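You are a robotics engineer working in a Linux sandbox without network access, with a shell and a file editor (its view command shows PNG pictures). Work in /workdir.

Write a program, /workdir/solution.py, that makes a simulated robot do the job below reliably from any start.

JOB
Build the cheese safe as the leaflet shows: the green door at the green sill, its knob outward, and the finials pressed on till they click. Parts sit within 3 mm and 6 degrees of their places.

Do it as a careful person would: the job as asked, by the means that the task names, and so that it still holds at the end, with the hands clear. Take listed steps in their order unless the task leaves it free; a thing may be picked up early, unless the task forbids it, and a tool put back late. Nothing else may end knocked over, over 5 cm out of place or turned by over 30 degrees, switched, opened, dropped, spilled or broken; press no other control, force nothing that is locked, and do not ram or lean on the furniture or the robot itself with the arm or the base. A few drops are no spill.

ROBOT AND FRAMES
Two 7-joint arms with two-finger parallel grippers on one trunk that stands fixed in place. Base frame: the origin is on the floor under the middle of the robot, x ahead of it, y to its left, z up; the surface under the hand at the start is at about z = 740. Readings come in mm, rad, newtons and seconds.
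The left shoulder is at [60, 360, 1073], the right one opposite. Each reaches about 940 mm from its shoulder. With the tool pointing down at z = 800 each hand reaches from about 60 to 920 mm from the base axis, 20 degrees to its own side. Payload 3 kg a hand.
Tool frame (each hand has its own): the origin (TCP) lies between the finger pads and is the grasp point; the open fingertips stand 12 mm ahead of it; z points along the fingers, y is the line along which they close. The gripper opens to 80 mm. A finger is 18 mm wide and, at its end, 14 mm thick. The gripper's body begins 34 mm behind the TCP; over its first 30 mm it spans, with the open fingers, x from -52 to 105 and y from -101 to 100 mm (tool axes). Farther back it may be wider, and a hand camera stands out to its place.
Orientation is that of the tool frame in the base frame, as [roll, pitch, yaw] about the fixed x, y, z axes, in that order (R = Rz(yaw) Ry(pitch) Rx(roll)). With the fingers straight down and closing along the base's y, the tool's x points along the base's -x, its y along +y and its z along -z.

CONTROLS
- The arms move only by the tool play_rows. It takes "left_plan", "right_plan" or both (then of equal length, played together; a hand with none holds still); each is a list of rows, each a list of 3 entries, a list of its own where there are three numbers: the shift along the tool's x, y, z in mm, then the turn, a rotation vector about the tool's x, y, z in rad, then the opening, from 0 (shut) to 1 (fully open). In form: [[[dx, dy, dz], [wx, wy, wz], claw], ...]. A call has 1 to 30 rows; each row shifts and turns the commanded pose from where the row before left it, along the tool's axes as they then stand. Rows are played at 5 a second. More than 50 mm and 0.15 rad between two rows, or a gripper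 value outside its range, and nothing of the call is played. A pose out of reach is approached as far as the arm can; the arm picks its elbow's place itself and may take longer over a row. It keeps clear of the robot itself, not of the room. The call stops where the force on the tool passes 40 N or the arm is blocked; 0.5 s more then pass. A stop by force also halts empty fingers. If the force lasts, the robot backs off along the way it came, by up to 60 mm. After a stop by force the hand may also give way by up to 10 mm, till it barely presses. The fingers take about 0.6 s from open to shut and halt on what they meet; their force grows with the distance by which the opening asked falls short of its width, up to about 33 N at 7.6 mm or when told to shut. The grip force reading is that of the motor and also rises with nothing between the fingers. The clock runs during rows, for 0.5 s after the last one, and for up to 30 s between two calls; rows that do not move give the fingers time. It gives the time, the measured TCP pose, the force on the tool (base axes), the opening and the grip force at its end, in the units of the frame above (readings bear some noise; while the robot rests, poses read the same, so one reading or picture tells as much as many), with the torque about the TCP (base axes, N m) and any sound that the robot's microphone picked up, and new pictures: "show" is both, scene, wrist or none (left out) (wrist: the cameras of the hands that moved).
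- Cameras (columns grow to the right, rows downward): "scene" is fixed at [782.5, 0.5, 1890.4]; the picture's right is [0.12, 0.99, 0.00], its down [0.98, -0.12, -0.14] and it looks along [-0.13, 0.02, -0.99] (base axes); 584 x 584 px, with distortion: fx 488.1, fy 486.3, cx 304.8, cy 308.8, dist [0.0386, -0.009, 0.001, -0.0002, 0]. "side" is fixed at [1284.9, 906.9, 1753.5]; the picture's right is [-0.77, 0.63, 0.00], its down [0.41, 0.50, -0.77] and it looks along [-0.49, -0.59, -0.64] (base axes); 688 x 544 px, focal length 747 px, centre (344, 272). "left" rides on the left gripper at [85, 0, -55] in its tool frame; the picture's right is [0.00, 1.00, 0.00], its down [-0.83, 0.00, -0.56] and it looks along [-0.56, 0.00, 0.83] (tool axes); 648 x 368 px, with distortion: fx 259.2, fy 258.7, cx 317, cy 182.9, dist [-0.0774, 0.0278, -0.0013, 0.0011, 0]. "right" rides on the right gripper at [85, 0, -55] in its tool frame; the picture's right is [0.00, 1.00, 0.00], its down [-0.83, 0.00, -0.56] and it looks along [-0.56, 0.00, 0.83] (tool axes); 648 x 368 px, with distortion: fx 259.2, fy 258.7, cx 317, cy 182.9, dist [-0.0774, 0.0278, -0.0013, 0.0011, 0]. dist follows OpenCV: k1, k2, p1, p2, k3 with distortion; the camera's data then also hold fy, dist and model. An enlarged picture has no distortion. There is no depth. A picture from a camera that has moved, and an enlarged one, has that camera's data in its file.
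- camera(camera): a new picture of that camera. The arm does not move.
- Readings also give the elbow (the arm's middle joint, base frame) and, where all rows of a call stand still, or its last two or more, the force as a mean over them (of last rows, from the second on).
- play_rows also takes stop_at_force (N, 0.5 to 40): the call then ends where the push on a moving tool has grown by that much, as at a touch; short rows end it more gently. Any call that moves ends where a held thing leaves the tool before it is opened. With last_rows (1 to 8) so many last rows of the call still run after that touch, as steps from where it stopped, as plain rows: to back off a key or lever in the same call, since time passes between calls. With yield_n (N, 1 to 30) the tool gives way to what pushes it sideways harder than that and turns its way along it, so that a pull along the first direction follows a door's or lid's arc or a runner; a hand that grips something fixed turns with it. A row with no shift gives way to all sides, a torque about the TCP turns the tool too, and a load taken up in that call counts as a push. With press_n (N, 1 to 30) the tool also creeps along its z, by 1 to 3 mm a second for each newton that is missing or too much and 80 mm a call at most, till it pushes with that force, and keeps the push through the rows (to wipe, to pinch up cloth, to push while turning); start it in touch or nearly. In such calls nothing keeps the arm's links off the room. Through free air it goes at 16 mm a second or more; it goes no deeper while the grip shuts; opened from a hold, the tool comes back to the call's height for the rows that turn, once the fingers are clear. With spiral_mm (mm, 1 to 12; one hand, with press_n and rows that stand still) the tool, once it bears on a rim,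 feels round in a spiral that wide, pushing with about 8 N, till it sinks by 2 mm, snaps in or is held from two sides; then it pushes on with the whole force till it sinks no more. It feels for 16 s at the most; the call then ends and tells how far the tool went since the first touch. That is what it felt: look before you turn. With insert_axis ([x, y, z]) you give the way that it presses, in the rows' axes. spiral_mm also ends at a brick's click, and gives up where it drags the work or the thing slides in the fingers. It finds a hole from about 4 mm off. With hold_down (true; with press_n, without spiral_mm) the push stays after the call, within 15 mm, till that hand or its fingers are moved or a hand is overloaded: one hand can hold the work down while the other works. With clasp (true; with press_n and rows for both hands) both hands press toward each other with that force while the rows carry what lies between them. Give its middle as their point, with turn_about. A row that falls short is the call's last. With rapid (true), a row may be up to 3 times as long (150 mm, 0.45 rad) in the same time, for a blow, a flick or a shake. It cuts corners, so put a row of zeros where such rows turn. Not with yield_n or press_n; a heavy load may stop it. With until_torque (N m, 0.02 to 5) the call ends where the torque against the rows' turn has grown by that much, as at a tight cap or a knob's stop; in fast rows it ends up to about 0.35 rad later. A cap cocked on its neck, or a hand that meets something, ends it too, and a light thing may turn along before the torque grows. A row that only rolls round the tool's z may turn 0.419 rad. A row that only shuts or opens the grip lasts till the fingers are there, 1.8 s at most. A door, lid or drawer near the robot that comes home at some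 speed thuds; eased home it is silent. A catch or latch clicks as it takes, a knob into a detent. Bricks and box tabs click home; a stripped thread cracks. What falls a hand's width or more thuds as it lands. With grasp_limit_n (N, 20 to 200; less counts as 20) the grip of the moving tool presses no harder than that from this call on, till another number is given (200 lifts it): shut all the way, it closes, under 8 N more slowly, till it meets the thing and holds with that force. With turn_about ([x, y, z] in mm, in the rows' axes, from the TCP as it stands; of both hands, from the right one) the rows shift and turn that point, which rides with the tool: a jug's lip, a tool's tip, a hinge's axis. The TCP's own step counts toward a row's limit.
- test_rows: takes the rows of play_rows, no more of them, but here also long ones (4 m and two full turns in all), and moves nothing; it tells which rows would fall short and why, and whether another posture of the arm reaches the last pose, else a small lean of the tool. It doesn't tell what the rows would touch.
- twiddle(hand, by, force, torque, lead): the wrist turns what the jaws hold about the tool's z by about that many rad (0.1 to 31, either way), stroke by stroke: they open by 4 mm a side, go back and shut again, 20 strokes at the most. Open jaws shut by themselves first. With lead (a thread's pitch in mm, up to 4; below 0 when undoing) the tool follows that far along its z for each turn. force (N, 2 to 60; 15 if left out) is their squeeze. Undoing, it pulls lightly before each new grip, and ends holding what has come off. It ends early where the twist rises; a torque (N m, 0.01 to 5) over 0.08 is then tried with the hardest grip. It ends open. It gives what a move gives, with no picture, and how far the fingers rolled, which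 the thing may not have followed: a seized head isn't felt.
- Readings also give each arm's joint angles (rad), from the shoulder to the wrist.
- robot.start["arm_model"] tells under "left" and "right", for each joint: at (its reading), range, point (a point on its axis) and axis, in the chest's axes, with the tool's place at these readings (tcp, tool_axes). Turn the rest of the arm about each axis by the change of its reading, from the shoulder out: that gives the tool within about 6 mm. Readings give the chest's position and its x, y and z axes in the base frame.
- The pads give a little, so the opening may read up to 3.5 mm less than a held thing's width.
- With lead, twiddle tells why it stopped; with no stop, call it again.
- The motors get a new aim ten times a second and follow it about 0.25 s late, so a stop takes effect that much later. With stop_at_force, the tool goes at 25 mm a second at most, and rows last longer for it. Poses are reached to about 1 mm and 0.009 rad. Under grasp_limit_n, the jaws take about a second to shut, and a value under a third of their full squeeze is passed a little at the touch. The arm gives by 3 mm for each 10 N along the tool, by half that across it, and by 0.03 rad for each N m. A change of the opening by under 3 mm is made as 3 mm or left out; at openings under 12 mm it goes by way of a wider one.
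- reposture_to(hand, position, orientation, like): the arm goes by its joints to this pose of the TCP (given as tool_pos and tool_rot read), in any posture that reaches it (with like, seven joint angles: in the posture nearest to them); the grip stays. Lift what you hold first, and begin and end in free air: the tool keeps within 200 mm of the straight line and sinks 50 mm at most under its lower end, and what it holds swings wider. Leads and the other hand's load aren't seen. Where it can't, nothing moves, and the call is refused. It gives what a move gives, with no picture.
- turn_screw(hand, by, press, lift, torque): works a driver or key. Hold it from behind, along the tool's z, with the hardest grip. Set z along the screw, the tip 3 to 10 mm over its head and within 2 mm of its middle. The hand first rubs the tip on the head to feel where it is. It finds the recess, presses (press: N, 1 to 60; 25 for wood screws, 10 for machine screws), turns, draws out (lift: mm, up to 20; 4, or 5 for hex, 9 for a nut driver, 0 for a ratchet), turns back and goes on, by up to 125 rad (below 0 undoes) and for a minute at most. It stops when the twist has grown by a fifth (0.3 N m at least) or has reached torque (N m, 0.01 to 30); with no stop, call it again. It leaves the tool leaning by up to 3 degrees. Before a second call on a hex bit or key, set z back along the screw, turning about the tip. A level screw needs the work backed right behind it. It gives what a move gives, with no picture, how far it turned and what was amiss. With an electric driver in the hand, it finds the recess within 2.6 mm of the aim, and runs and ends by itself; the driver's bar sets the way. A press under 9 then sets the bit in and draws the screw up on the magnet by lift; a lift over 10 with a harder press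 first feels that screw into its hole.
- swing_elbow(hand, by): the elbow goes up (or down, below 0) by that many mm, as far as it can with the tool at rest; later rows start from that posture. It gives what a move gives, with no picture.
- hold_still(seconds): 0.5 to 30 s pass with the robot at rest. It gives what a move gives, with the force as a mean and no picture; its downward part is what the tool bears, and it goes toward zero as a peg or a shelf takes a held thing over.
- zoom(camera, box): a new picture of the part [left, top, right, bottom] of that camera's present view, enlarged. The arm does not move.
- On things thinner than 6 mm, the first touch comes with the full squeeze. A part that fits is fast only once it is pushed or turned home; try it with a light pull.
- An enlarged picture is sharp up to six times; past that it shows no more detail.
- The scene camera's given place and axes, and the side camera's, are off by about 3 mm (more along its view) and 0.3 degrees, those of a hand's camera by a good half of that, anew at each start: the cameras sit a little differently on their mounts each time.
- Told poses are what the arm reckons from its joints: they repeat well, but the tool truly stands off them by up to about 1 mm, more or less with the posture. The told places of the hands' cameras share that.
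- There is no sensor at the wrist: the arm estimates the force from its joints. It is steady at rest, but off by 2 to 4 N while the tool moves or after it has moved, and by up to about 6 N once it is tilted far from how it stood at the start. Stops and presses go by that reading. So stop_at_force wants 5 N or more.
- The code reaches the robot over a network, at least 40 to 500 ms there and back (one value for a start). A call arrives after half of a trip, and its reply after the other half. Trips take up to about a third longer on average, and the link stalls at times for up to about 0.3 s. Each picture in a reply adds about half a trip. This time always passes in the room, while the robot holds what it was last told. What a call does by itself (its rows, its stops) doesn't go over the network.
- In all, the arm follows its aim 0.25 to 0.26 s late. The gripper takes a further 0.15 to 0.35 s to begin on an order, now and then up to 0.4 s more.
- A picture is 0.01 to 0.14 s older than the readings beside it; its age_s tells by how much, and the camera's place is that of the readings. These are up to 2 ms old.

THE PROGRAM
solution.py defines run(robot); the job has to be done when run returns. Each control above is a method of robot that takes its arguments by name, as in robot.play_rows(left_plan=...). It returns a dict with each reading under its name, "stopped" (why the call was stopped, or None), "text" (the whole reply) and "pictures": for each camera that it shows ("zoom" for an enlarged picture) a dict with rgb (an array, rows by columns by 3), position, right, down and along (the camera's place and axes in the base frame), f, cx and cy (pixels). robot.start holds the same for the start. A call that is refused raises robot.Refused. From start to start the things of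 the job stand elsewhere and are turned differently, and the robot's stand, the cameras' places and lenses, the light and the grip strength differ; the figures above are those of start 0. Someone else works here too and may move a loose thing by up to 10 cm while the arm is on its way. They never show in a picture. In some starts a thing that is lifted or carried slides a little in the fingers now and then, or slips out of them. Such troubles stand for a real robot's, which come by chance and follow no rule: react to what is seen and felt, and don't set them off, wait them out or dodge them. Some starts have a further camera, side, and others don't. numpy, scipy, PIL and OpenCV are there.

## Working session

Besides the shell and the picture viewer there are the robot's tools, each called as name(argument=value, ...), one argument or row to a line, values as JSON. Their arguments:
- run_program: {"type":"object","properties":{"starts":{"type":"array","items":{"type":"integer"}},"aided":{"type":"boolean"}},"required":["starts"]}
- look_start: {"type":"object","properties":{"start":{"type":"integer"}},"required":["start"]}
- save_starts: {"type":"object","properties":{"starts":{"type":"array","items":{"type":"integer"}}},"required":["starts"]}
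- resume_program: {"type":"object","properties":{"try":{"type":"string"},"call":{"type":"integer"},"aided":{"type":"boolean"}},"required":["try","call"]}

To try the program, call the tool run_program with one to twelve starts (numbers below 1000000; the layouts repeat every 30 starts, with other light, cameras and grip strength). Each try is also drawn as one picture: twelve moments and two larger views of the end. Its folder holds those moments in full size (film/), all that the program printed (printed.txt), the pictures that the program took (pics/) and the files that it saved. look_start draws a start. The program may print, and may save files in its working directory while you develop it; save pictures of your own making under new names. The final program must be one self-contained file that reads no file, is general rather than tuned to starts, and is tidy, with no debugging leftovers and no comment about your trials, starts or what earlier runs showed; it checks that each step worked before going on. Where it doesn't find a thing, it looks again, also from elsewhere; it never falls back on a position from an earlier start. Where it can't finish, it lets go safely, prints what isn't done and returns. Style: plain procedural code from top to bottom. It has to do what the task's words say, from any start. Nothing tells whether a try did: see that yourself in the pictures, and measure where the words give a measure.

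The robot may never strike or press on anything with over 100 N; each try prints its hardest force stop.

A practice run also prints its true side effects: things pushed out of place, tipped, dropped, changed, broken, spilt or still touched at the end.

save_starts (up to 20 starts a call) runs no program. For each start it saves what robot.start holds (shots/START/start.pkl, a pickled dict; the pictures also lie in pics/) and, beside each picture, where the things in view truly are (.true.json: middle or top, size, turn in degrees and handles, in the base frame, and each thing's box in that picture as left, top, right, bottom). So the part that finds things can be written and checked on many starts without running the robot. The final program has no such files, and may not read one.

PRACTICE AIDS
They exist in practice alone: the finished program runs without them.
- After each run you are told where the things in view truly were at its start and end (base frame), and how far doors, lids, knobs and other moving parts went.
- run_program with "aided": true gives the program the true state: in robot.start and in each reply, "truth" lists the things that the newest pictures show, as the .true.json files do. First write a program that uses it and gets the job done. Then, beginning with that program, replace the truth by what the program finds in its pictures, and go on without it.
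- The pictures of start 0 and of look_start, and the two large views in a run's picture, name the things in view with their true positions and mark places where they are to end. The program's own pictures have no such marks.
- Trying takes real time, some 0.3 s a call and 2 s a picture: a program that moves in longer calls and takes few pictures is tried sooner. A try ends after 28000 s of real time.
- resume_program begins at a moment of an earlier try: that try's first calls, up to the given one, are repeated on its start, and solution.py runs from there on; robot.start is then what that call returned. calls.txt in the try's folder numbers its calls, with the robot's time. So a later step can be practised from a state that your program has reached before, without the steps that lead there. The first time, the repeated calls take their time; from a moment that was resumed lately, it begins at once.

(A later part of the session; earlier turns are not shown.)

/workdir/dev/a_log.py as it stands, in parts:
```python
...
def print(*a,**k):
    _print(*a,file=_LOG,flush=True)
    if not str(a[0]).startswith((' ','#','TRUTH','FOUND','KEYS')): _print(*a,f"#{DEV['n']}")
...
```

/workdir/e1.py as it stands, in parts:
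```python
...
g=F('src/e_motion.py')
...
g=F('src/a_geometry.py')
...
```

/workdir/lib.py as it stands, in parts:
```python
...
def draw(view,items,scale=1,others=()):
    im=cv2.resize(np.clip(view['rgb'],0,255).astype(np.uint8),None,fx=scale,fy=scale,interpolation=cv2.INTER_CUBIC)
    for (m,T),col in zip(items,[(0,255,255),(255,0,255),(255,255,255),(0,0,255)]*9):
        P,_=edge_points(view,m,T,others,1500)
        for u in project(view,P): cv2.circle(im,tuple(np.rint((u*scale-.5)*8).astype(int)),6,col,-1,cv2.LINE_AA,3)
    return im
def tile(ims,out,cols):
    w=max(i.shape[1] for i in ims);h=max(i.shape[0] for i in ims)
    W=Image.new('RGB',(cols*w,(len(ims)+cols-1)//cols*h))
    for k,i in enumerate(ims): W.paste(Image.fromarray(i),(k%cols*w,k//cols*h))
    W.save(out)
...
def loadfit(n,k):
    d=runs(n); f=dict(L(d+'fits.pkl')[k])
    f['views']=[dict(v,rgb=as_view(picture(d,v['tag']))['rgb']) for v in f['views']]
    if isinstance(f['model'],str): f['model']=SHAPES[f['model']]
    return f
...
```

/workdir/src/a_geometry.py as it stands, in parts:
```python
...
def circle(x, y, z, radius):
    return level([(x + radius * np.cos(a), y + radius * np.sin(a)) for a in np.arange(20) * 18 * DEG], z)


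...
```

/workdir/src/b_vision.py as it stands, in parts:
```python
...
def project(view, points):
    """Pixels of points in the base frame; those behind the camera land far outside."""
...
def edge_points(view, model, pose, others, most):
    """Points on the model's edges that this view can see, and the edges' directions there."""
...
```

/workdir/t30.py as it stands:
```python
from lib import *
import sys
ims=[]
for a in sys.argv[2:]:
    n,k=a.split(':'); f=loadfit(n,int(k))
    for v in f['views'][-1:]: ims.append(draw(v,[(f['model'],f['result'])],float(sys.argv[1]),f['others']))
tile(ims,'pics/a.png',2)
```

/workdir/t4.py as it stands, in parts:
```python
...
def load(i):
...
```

```bash
cd /workdir && awk '/plan panel 1/{p=1} p' runs/033_start16/log.txt | head -32 | cut -c1-230; echo ======; awk '/plan panel 3/{p=1} p' runs/033_start20/log.txt | head -70 | cut -c1-200
```

```text
#370 t744 plan panel 1: right c0.5 to set_in [563.0, -91.0] h112 tilt 0/0 yaw 90/91 q[-0.0, -0.1, -0.0, 2.2, -0.0, 1.1, -1.7] w2
    fit77 panel* [102] s0.46 d[-1.0, -0.1, 0.0] r[-0.0, 0.0, -0.2] -> [565.0, -384.7, 752.0] y0.1 l0.0
    fit78 comb [103] s0.53 d[0.1, -2.4, -0.3] r[-0.0, 0.0, 0.1] -> [642.4, -68.7, 763.7] y1.3 l0.0
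    #381 l [375.0, 299.2, 1173.0] F[-1.0, 0.5, 1.9] w79.8 reposture_to | the left forearm leant on something, up to 67 N / hardest press of base, trunk or arm so far: 42 N / stopped (left hand): the arm was blocked (forearm on som
    fit79 comb [104] s0.51 d[1.8, -0.6, 0.5] r[0.0, 0.0, -0.0] -> [644.2, -69.3, 764.2] y1.3 l0.0
    fit80 panelH [103, 104] s0.54 d[0.8, -0.1, 0.8] r[-0.2, 0.2, -0.1] -> [562.2, -69.0, 957.5] y1.2 l0.3
    #383 r [561.6, -90.9, 1049.9] F[1.4, 0.7, 0.4] w1.9 {'stop_at_force': 10} | hardest press of base, trunk or arm so far: 42 N
    #384 r [561.6, -92.0, 1049.6] F[1.1, 0.6, 0.4] w1.9 {} | hardest press of base, trunk or arm so far: 42 N
      true#385 floor [643, -68, 752] 90; post [563, 27, 843] -90 t11; post [722, 27, 843] -180 t10; post [564, -149, 842] 1; panel [643, 25, 833] 0 t10; panel [645, -148, 833] 1
    #385 r [562.8, -92.6, 978.3] F[0.8, -2.3, 2.1] w1.9 {'stop_at_force': 8} | hardest press of base, trunk or arm so far: 42 N / stopped in row 22 (right hand): TOUCH
      true#386 post [563, 11, 842] -90
    #386 r [561.6, -90.0, 1050.1] F[0.7, 1.0, -1.4] w1.9 {} | hardest press of base, trunk or arm so far: 42 N
    #387 r [562.3, -92.0, 1076.8] F[-0.5, 1.0, -1.1] w1.9 {} | hardest press of base, trunk or arm so far: 42 N
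    fit81 comb [105] s0.53 d[-0.3, 1.2, -1.1] r[-0.0, 0.0, -0.6] -> [642.1, -67.5, 762.9] y0.8 l0.0
    #389 l [367.2, 286.6, 1168.8] F[-1.7, -1.1, -0.1] w79.8 reposture_to | the left forearm leant on something, up to 39 N / hardest press of base, trunk or arm so far: 42 N / stopped (left hand): the arm was blocked (forearm on s
    fit82 comb [106] s0.53 d[1.1, -1.6, 1.2] r[0.0, 0.0, -0.0] -> [643.2, -69.1, 764.1] y0.8 l0.0
    fit83 panelH [105, 106] s0.30 d[-5.2, 0.9, -1.6] r[-0.4, 10.7, 0.0] -> [561.1, -87.4, 963.0] y1.1 l10.7
SLID panel #390 s0.30 d[-5.2, 0.9, -1.6] r[-0.4, 10.7, 0.0]
    #391 r [563.2, -92.9, 1046.2] F[0.6, 0.3, 0.2] w1.9 {'stop_at_force': 10} | the left forearm leant on something, up to 26 N / hardest press of base, trunk or arm so far: 42 N
      true#392 post [563, 22, 843] -90 t7; post [722, 21, 843] -180 t6; panel [643, 20, 833] 0 t7
    #392 r [564.3, -92.2, 990.0] F[0.2, 0.9, 1.4] w1.9 {'stop_at_force': 8} | the left forearm leant on something, up to 27 N / hardest press of base, trunk or arm so far: 42 N / stopped in row 17 (right hand): TOUCH
      true#393 post [563, 12, 842] -90
    #393 r [563.2, -91.5, 1047.3] F[1.2, 1.2, -1.1] w1.9 {} | the left forearm leant on something, up to 23 N / hardest press of base, trunk or arm so far: 42 N
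    #394 r [563.7, -93.9, 1081.1] F[0.3, 0.7, -1.1] w1.9 {} | the left forearm leant on something, up to 25 N / hardest press of base, trunk or arm so far: 42 N
    fit84 comb [107] s0.53 d[0.0, 0.2, -0.7] r[-0.0, 0.0, 0.0] -> [642.1, -67.3, 763.3] y0.8 l0.0
    #396 l [366.5, 285.4, 1166.2] F[-0.7, 1.4, 0.6] w79.8 reposture_to | the left forearm leant on something, up to 40 N / hardest press of base, trunk or arm so far: 42 N / stopped (left hand): the arm was blocked (forearm on som
    fit85 comb [108] s0.49 d[1.0, -1.5, 1.1] r[0.0, 0.0, -0.0] -> [643.2, -68.8, 764.4] y0.8 l0.0
    fit86 panelH [107, 108] s0.29 d[2.2, -0.2, -3.5] r[-0.3, -1.4, -0.3] -> [562.6, -68.7, 973.6] y1.1 l1.4
    #398 r [563.1, -88.8, 1044.1] F[1.0, 1.4, -1.9] w1.9 {'stop_at_force': 10} | the left forearm leant on something, up to 28 N / hardest press of base, trunk or arm so far: 42 N
    #399 r [562.1, -89.2, 1044.4] F[1.0, 0.5, -2.8] w1.9 {} | the left forearm leant on something, up to 28 N / hardest press of base, trunk or arm so far: 42 N
      true#400 post [563, 20, 843] -90 t6; post [722, 20, 843] -180 t5; panel [643, 19, 833] 0 t6
    #400 r [562.2, -88.7, 996.1] F[1.0, 0.1, 0.6] w1.9 {'stop_at_force': 8} | the left forearm leant on something, up to 31 N / hardest press of base, trunk or arm so far: 42 N / stopped in row 15 (right hand): TOUCH
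======
#152 t307 plan panel 3: right c1.1 to set_in [593.0, 108.0] h112 tilt 0/0 yaw 90/-2 q[0.0, 0.2, 0.0, 1.9, -0.0, 1.1, -1.5] w2
    fit30 panel* [35] s0.45 d[0.2, -0.4, 0.0] r[-0.0, -0.0, -0.1] -> [656.2, -285.1, 752.0] y-0.1 l0.0
    fit31 comb [36] s0.54 d[0.5, -1.3, -0.5] r[-0.0, -0.0, 0.0] -> [612.5, 26.8, 763.5] y-91.6 l0.0
    fit32 comb [37] s0.57 d[1.5, 0.2, 0.7] r[-0.0, 0.0, -0.0] -> [612.6, 25.4, 764.2] y-91.6 l0.0
    fit33 panelH [36, 37] s0.45 d[0.4, -0.5, 0.4] r[0.1, -0.0, 0.1] -> [615.3, 107.2, 955.8] y-92.0 l0.1
      true#166 post [706, 106, 843] 178 t8
    #166 r [591.6, 107.4, 995.6] F[-0.8, 0.2, -0.3] w2.0 {'stop_at_force': 8} | stopped in row 16 (right hand): TOUCH
      true#167 post [696, 106, 842] 178 t1
      true#168 post [694, 106, 842] 178
    fit34 comb [38] s0.50 d[0.1, 0.2, -0.3] r[-0.0, -0.0, 0.1] -> [612.6, 26.7, 763.7] y-91.5 l0.0
    fit35 comb [39] s0.57 d[2.1, 0.1, 0.1] r[-0.0, 0.0, -0.0] -> [612.7, 24.6, 763.9] y-91.5 l0.0
    fit36 panelH [38, 39] s0.28 d[8.6, -1.2, 3.6] r[-0.1, -0.4, 0.2] -> [607.1, 106.9, 960.4] y-91.7 l0.6
SLID panel #170 s0.28 d[8.6, -1.2, 3.6] r[-0.1, -0.4, 0.2]
      true#172 post [700, 105, 843] 179 t4
    #172 r [601.1, 108.4, 1015.2] F[0.1, -1.2, 3.7] w2.0 {'stop_at_force': 8} | stopped in row 13 (right hand): TOUCH
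    fit37 comb [40] s0.55 d[0.0, -0.1, -0.2] r[-0.0, -0.0, -0.0] -> [612.6, 26.7, 763.8] y-91.5 l0.0
    fit38 comb [41] s0.58 d[1.7, 0.3, 0.5] r[-0.0, 0.0, -0.0] -> [612.9, 25.0, 764.2] y-91.5 l0.0
    fit39 panelH [40, 41] s0.34 d[4.7, 0.2, 3.6] r[0.2, -0.6, -0.3] -> [611.0, 106.6, 967.2] y-91.4 l0.6
SLID panel #176 s0.34 d[4.7, 0.2, 3.6] r[0.2, -0.6, -0.3]
    #179 r [607.8, 107.7, 1021.3] F[-1.7, 1.4, 3.8] w2.0 {'stop_at_force': 8} | stopped in row 12 (right hand): TOUCH
    #182 r [605.6, 107.5, 1020.9] F[-0.1, 0.5, 4.5] w2.0 {'stop_at_force': 8} | stopped in row 12 (right hand): TOUCH
    fit40 comb [42] s0.51 d[-0.2, 0.1, -0.2] r[-0.0, -0.0, -0.0] -> [612.7, 26.9, 763.8] y-91.6 l0.0
    fit41 comb [43] s0.54 d[1.9, 0.1, 0.3] r[-0.0, 0.0, -0.0] -> [612.8, 24.9, 764.0] y-91.6 l0.0
    fit42 panelH [42, 43] s0.33 d[1.1, 0.2, -3.4] r[0.2, -0.6, -0.3] -> [612.8, 106.3, 966.6] y-91.1 l0.4
      true#189 post [695, 105, 842] 178
    #189 r [608.1, 108.8, 1023.0] F[0.8, 0.3, 2.3] w2.0 {'stop_at_force': 8} | stopped in row 11 (right hand): TOUCH
    #193 r [608.0, 106.1, 1022.4] F[-0.1, 0.6, 3.8] w2.0 {'stop_at_force': 8} | stopped in row 11 (right hand): TOUCH
    fit43 comb [44] s0.52 d[0.2, -0.0, -0.2] r[-0.0, -0.0, -0.0] -> [612.7, 26.6, 763.8] y-91.6 l0.0
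    fit44 comb [45] s0.61 d[1.4, 0.1, 0.5] r[-0.0, 0.0, -0.0] -> [612.8, 25.2, 764.4] y-91.6 l0.0
    fit45 panelH [44, 45] s0.30 d[-0.4, -0.2, 0.3] r[0.1, -0.3, -0.1] -> [615.4, 106.8, 956.7] y-91.4 l0.2
    #199 r [610.1, 108.3, 1023.6] F[-0.8, -0.4, 3.1] w2.0 {'stop_at_force': 8} | stopped in row 11 (right hand): TOUCH
    #202 r [604.2, 107.6, 1021.6] F[-0.4, -0.3, 1.8] w2.0 {'stop_at_force': 8} | stopped in row 11 (right hand): TOUCH
    fit46 comb [46] s0.50 d[-0.1, -0.0, -0.4] r[-0.0, -0.0, 0.0] -> [612.6, 26.7, 763.6] y-91.5 l0.0
    fit47 comb [47] s0.58 d[1.7, 0.2, 0.5] r[-0.0, 0.0, 0.0] -> [612.8, 25.0, 764.2] y-91.5 l0.0
    fit48 panelH [46, 47] s0.32 d[-1.5, -0.0, 1.1] r[-0.2, 1.7, -0.2] -> [612.6, 107.3, 969.3] y-91.3 l1.6
    #208 r [607.0, 110.2, 1020.7] F[-1.0, 0.1, 3.1] w2.0 {'stop_at_force': 8} | stopped in row 11 (right hand): TOUCH
    #212 r [604.2, 106.0, 1020.8] F[-0.1, 0.3, 1.3] w2.0 {'stop_at_force': 8} | stopped in row 11 (right hand): TOUCH
    fit49 comb [48] s0.53 d[-0.0, -0.0, -0.2] r[-0.0, -0.0, -0.0] -> [612.6, 26.7, 763.8] y-91.6 l0.0
    fit50 comb [49] s0.56 d[1.5, 0.2, 0.2] r[-0.0, -0.0, -0.0] -> [612.7, 25.2, 764.1] y-91.6 l0.0
    fit51 panelH [48, 49] s0.31 d[1.5, 0.0, -3.0] r[0.1, -0.8, 0.0] -> [614.6, 106.8, 966.8] y-91.4 l0.3
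    #219 r [609.3, 106.0, 1022.5] F[0.2, 0.6, 3.0] w2.0 {'stop_at_force': 8} | stopped in row 11 (right hand): TOUCH
      true#223 post [695, 106, 842] 178 t1
    #223 r [607.0, 109.3, 1021.2] F[-1.4, -0.6, 4.3] w2.0 {'stop_at_force': 8} | stopped in row 11 (right hand): TOUCH
    fit52 comb [50] s0.53 d[-0.3, -0.1, -0.5] r[-0.0, -0.0, 0.0] -> [612.6, 26.9, 763.5] y-91.5 l0.0
    fit53 comb [51] s0.56 d[1.8, 0.3, 0.9] r[-0.0, 0.0, -0.0] -> [612.8, 25.2, 764.4] y-91.5 l0.0
    fit54 panelH [50, 51] s0.31 d[-2.8, 0.5, 2.3] r[-0.1, -0.9, 0.0] -> [619.2, 106.3, 955.0] y-91.5 l0.9
    #229 r [604.0, 110.6, 1021.8] F[-0.4, 0.1, 2.7] w2.0 {'stop_at_force': 8} | stopped in row 11 (right hand): TOUCH
      true#233 post [695, 108, 842] 178 t2
    #233 r [603.7, 105.5, 997.9] F[0.4, -0.2, 2.3] w2.0 {'stop_at_force': 8} | stopped in row 17 (right hand): TOUCH
    fit55 comb [52] s0.52 d[-0.1, -0.2, -0.1] r[-0.0, -0.0, -0.0] -> [612.4, 27.1, 763.9] y-91.5 l0.0
    fit56 comb [53] s0.59 d[2.1, 0.5, 0.4] r[-0.0, 0.0, -0.0] -> [612.8, 25.0, 764.3] y-91.5 l0.0
    fit57 panelH [52, 53] s0.32 d[-0.4, -0.1, -0.1] r[0.0, -0.4, 0.0] -> [615.2, 106.5, 970.2] y-91.3 l0.2
    #240 r [609.4, 107.9, 1024.7] F[-0.5, 0.3, 2.2] w2.0 {'stop_at_force': 8} | stopped in row 10 (right hand): TOUCH
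    #244 r [599.8, 108.4, 1021.0] F[0.6, 0.5, 2.0] w2.0 {'stop_at_force': 8} | stopped in row 11 (right hand): TOUCH
Taking stock again: the panel 3 would not go in
    fit58 comb [54] s0.52 d[0.2, -0.3, -0.8] r[0.0, -0.0, -0.1] -> [621.1, -245.1, 739.2] y0.0 l0.0
    fit59 comb [55] s0.61 d[0.3, -1.6, 0.8] r[-0.0, -0.0, 0.0] -> [621.4, -246.6, 740.1] y0.0 l0.0
    fit60 panelH [54, 55] s0.35 d[3.9, -0.7, 5.2] r[-0.2, 6.8, -0.3] -> [656.1, -302.8, 939.1] y0.4 l7.0
SLID panel #251 s0.35 d[3.9, -0.7, 5.2] r[-0.2, 6.8, -0.3]
    #254 r [655.4, -293.6, 874.5] F[-0.6, 0.7, 1.3] w2.0 {'stop_at_force': 8} | stopped in row 7 (right hand): TOUCH
    fit61 comb* [56, 57, 58, 59, 60, 61] s0.37 d[-0.6, 0.5, 0.2] r[0.0, -0.0, -0.1] -> [612.9, 27.6, 764.2] y-91.6 l0.0
    fit62 comb* [56, 57, 58, 59, 60, 61] s0.42 d[-0.5, 0.4, 1.0] r[0.0, -0.0, 0.1] -> [620.6, -244.7, 740.2] y0.1 l0.0
    fit63 comb* [56, 57, 58, 59, 60, 61] s0.39 d[-0.0, 0.4, 0.4] r[0.0, 0.0, -0.1] -> [625.7, 303.5, 740.4] y3.0 l0.0
    fit64 panel* [62, 63] s0.27 d[-0.9, 1.5, 8.2] r[-0.4, 0.4, 1.0] -> [654.8, -283.1, 760.2] y1.1 l0.6
    fit65 panel* [64, 65] s0.29 d[-0.2, 4.9, 24.9] r[-0.1, -1.1, 1.6] -> [692.8, 30.3, 788.9] y0.0 l1.1
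TRUTH at stock floor [612, 28, 752] -2; post [690, -55, 842] 89; post [535, 110, 842] -92; post [695, 105, 842] 178; post [530, -50, 842] -1; door [731, -285, 821] 90; panel [663, -259, 830] 89 t11; p
FOUND floor [612.9, 27.6, 764.0] y-91.6 l0.0; roof [594.8, 301.9, 762.0] y3.3 l0.0; rack [620.6, -244.7, 740.0] y0.1 l0.0; board [625.7, 303.5, 740.0] y3.0 l0.0; leaflet [352.5, 354.0, 740.0] y-1.5 l0
    finial_in [68, 69] [747.0, 221.0, 767.0] ([747.7, 221.0, 771.6], [-0.04, 0.02, 1.0])
#289 t554 plan panel 3: left c0.6 to set_in [694.0, 48.0] h112 tilt 1/0 yaw -90/-92 q[0.3, 0.3, 0.2, 1.6, -0.1, 1.2, -1.1] w2
    fit66 panel* [70] s0.26 d[-1.3, 3.1, -0.0] r[-0.0, 0.0, 1.3] -> [691.5, 33.4, 788.9] y1.3 l1.1
```

```bash
cd /workdir && grep -l "leant\|hardest press" runs/0[23]*/log.txt; python - <<'EOF'
import pickle
C=pickle.load(open('runs/033_start16/calls.pkl','rb'))
n=0
for i,(f,k,r) in enumerate(C):
    if 'leant' in r['text']:
        print(i,f,{a:(b if a=='hand' else [round(x,2) for x in b]) for a,b in k.items() if 'plan' not in a}); print(r['text']); print('before',C[i-1][2].get('left_tool_pos'),C[i-3][2].get('left_joint angles')); break
EOF
python t30.py 1.3 033_start20:33 033_start20:36 033_start20:39 033_start16:80 033_start16:83 033_start16:86
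```

```text
runs/032_start9/log.txt
runs/033_start16/log.txt
369 reposture_to {'hand': 'left', 'position': [316.86, 238.2, 1160.0], 'orientation': [-3.14, 0.44, 2.27], 'like': [-0.07, -1.23, 0.25, 2.82, 0.58, 1.27, -0.92]}
time: 764.5
left_tool_pos: [375.0, 299.2, 1173.0]
left_tool_rot: [-3.132, 0.389, 2.171]
left_force: [-1.0, 0.5, 1.9]
left_torque: [0.12, 0.08, 0.12]
left_width: 79.8
left_grasp_force: 0.1
left_joint angles: [-0.302, -0.96, 0.223, 2.642, 0.557, 1.318, -1.239]
left_elbow: [-138.1, 279.0, 1319.7]
right_tool_pos: [562.2, -90.1, 1071.1]
right_tool_rot: [-3.142, 0.004, -1.551]
right_force: [0.7, 1.1, -1.5]
right_torque: [-0.14, 0.18, 0.12]
right_width: 1.9
right_grasp_force: 24.9
right_joint angles: [0.25, 0.07, 0.248, 1.984, -0.016, 1.087, -1.086]
right_elbow: [154.1, -314.8, 1383.0]
the left forearm leant on something, up to 67 N
chest position: [-0.2, 0.0, 1072.8]
chest axes: [[1.0, 0.0, 0.0002], [0.0, 1.0, 0.0], [-0.0002, 0.0, 1.0]]
hardest press of base, trunk or arm so far: 42 N
stops so far: 1
stopped (left hand): the arm was blocked (forearm on something outside); the commanded pose is now the measured one
before None [-0.932, -0.33, 0.017, 2.197, 0.44, 1.576, -2.204]
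```

View /workdir/pics/a.png

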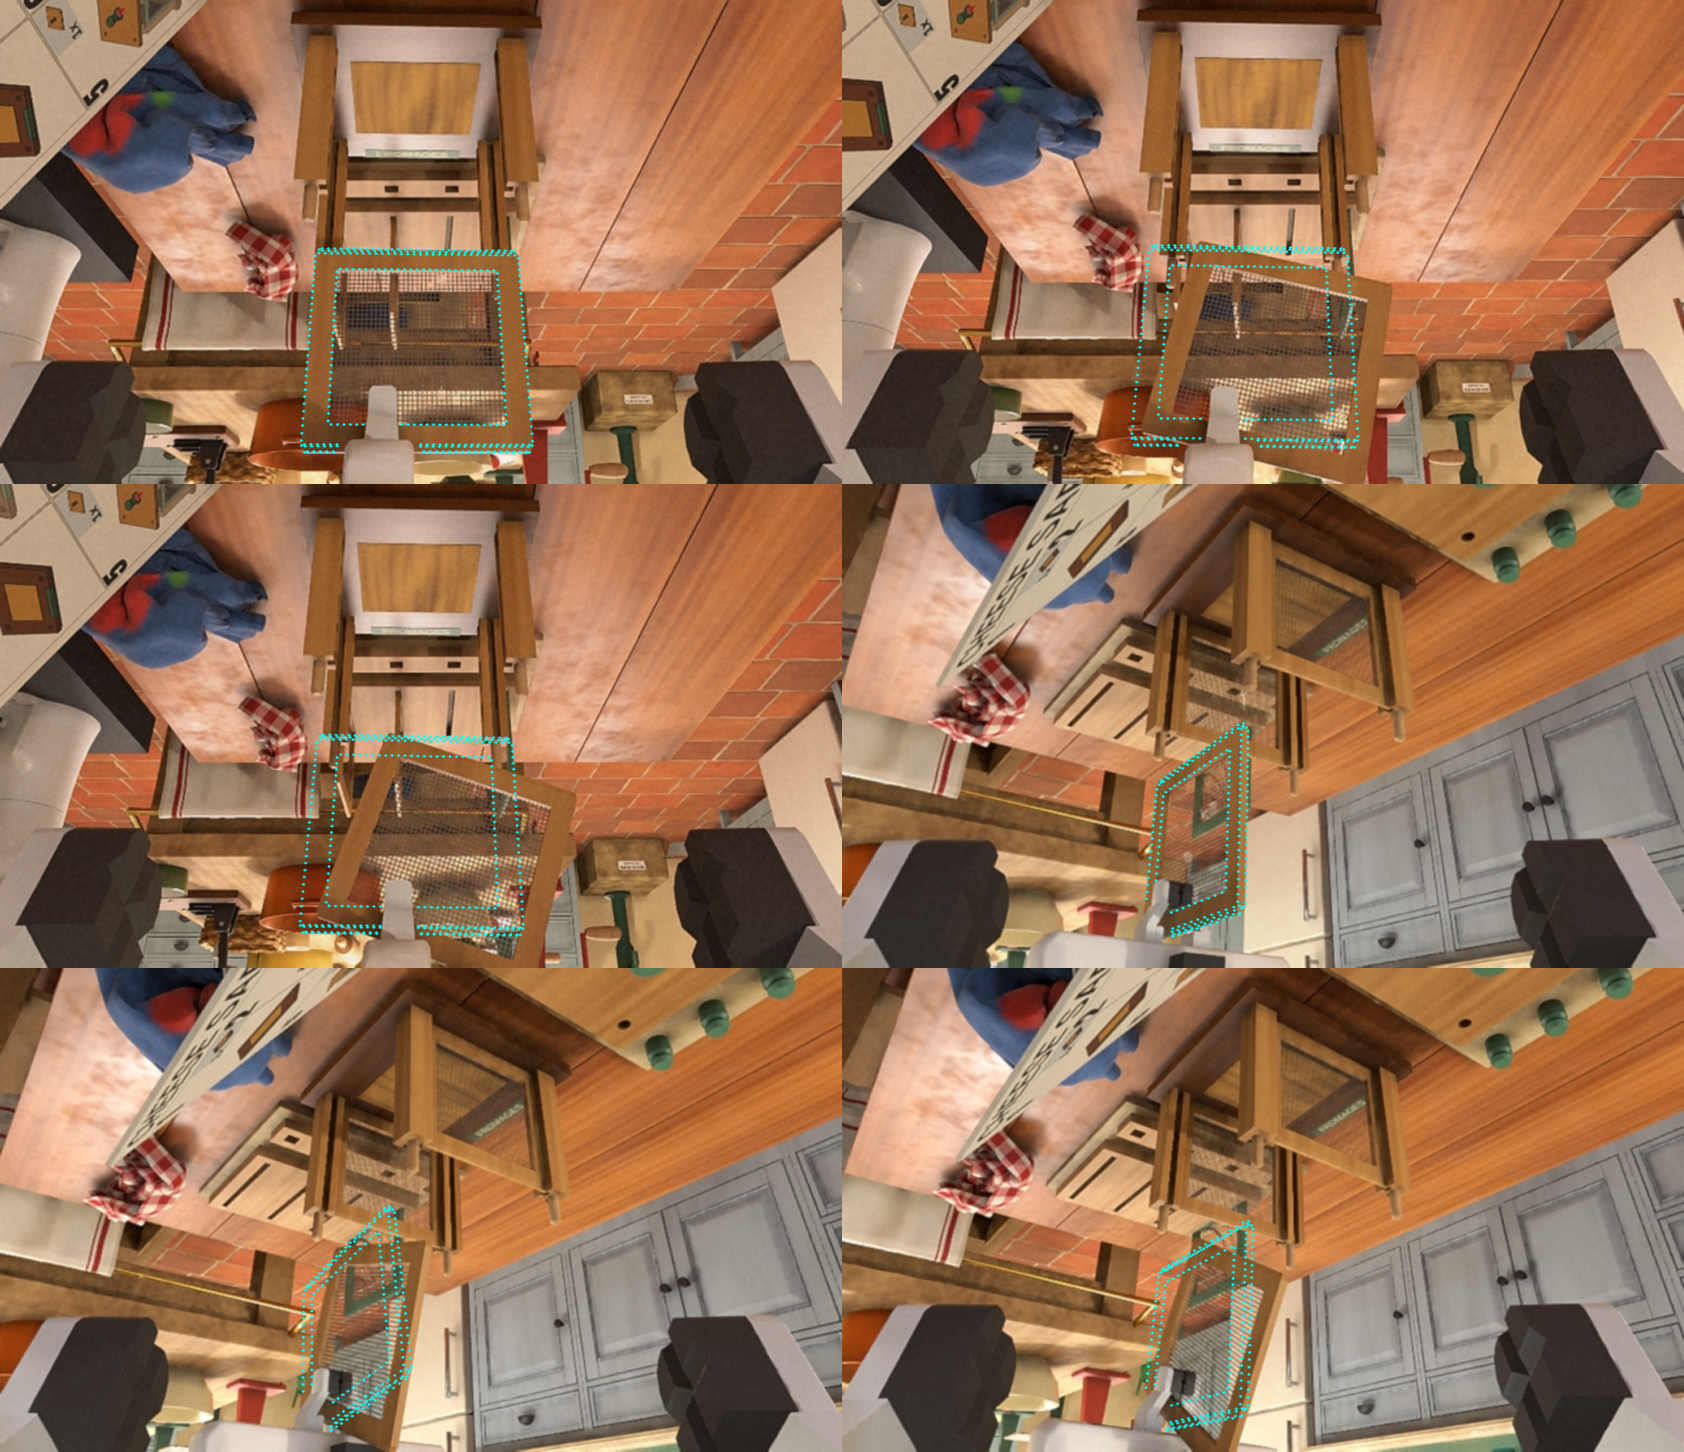

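```bash
cd /workdir && cat > t50.py <<'EOF'
from lib import *
ims=[]
for n,a,b in (('033_start20',31,33),('033_start16',78,80)):
    f=loadfit(n,a); g=loadfit(n,b); v=f['views'][0]
    im=draw(v,[(f['model'],f['result'])],3,f['others'])
    P,_=edge_points(g['views'][0],g['model'],g['result'],g['others'],1500)
    for u in project(v,P): cv2.circle(im,tuple(np.rint((u*3-.5)*8).astype(int)),8,(255,0,255),-1,cv2.LINE_AA,3)
    ims.append(im[:,500:1450]); print(v['size'],v['f'])
tile(ims,'pics/a.png',2)
EOF
python t50.py; grep "leant" runs/032_start9/log.txt | head -3 | cut -c1-300
```

```text
[648 372] [297.3 297.3]
[648 372] [295.7 295.7]
    #147 l [369.4, 309.9, 1179.2] F[-0.4, -0.7, -1.2] w80.0 reposture_to | the left forearm leant on something, up to 100 N / stopped (left hand): the arm was blocked (forearm on something outside); the commanded pose is now the measured one
```

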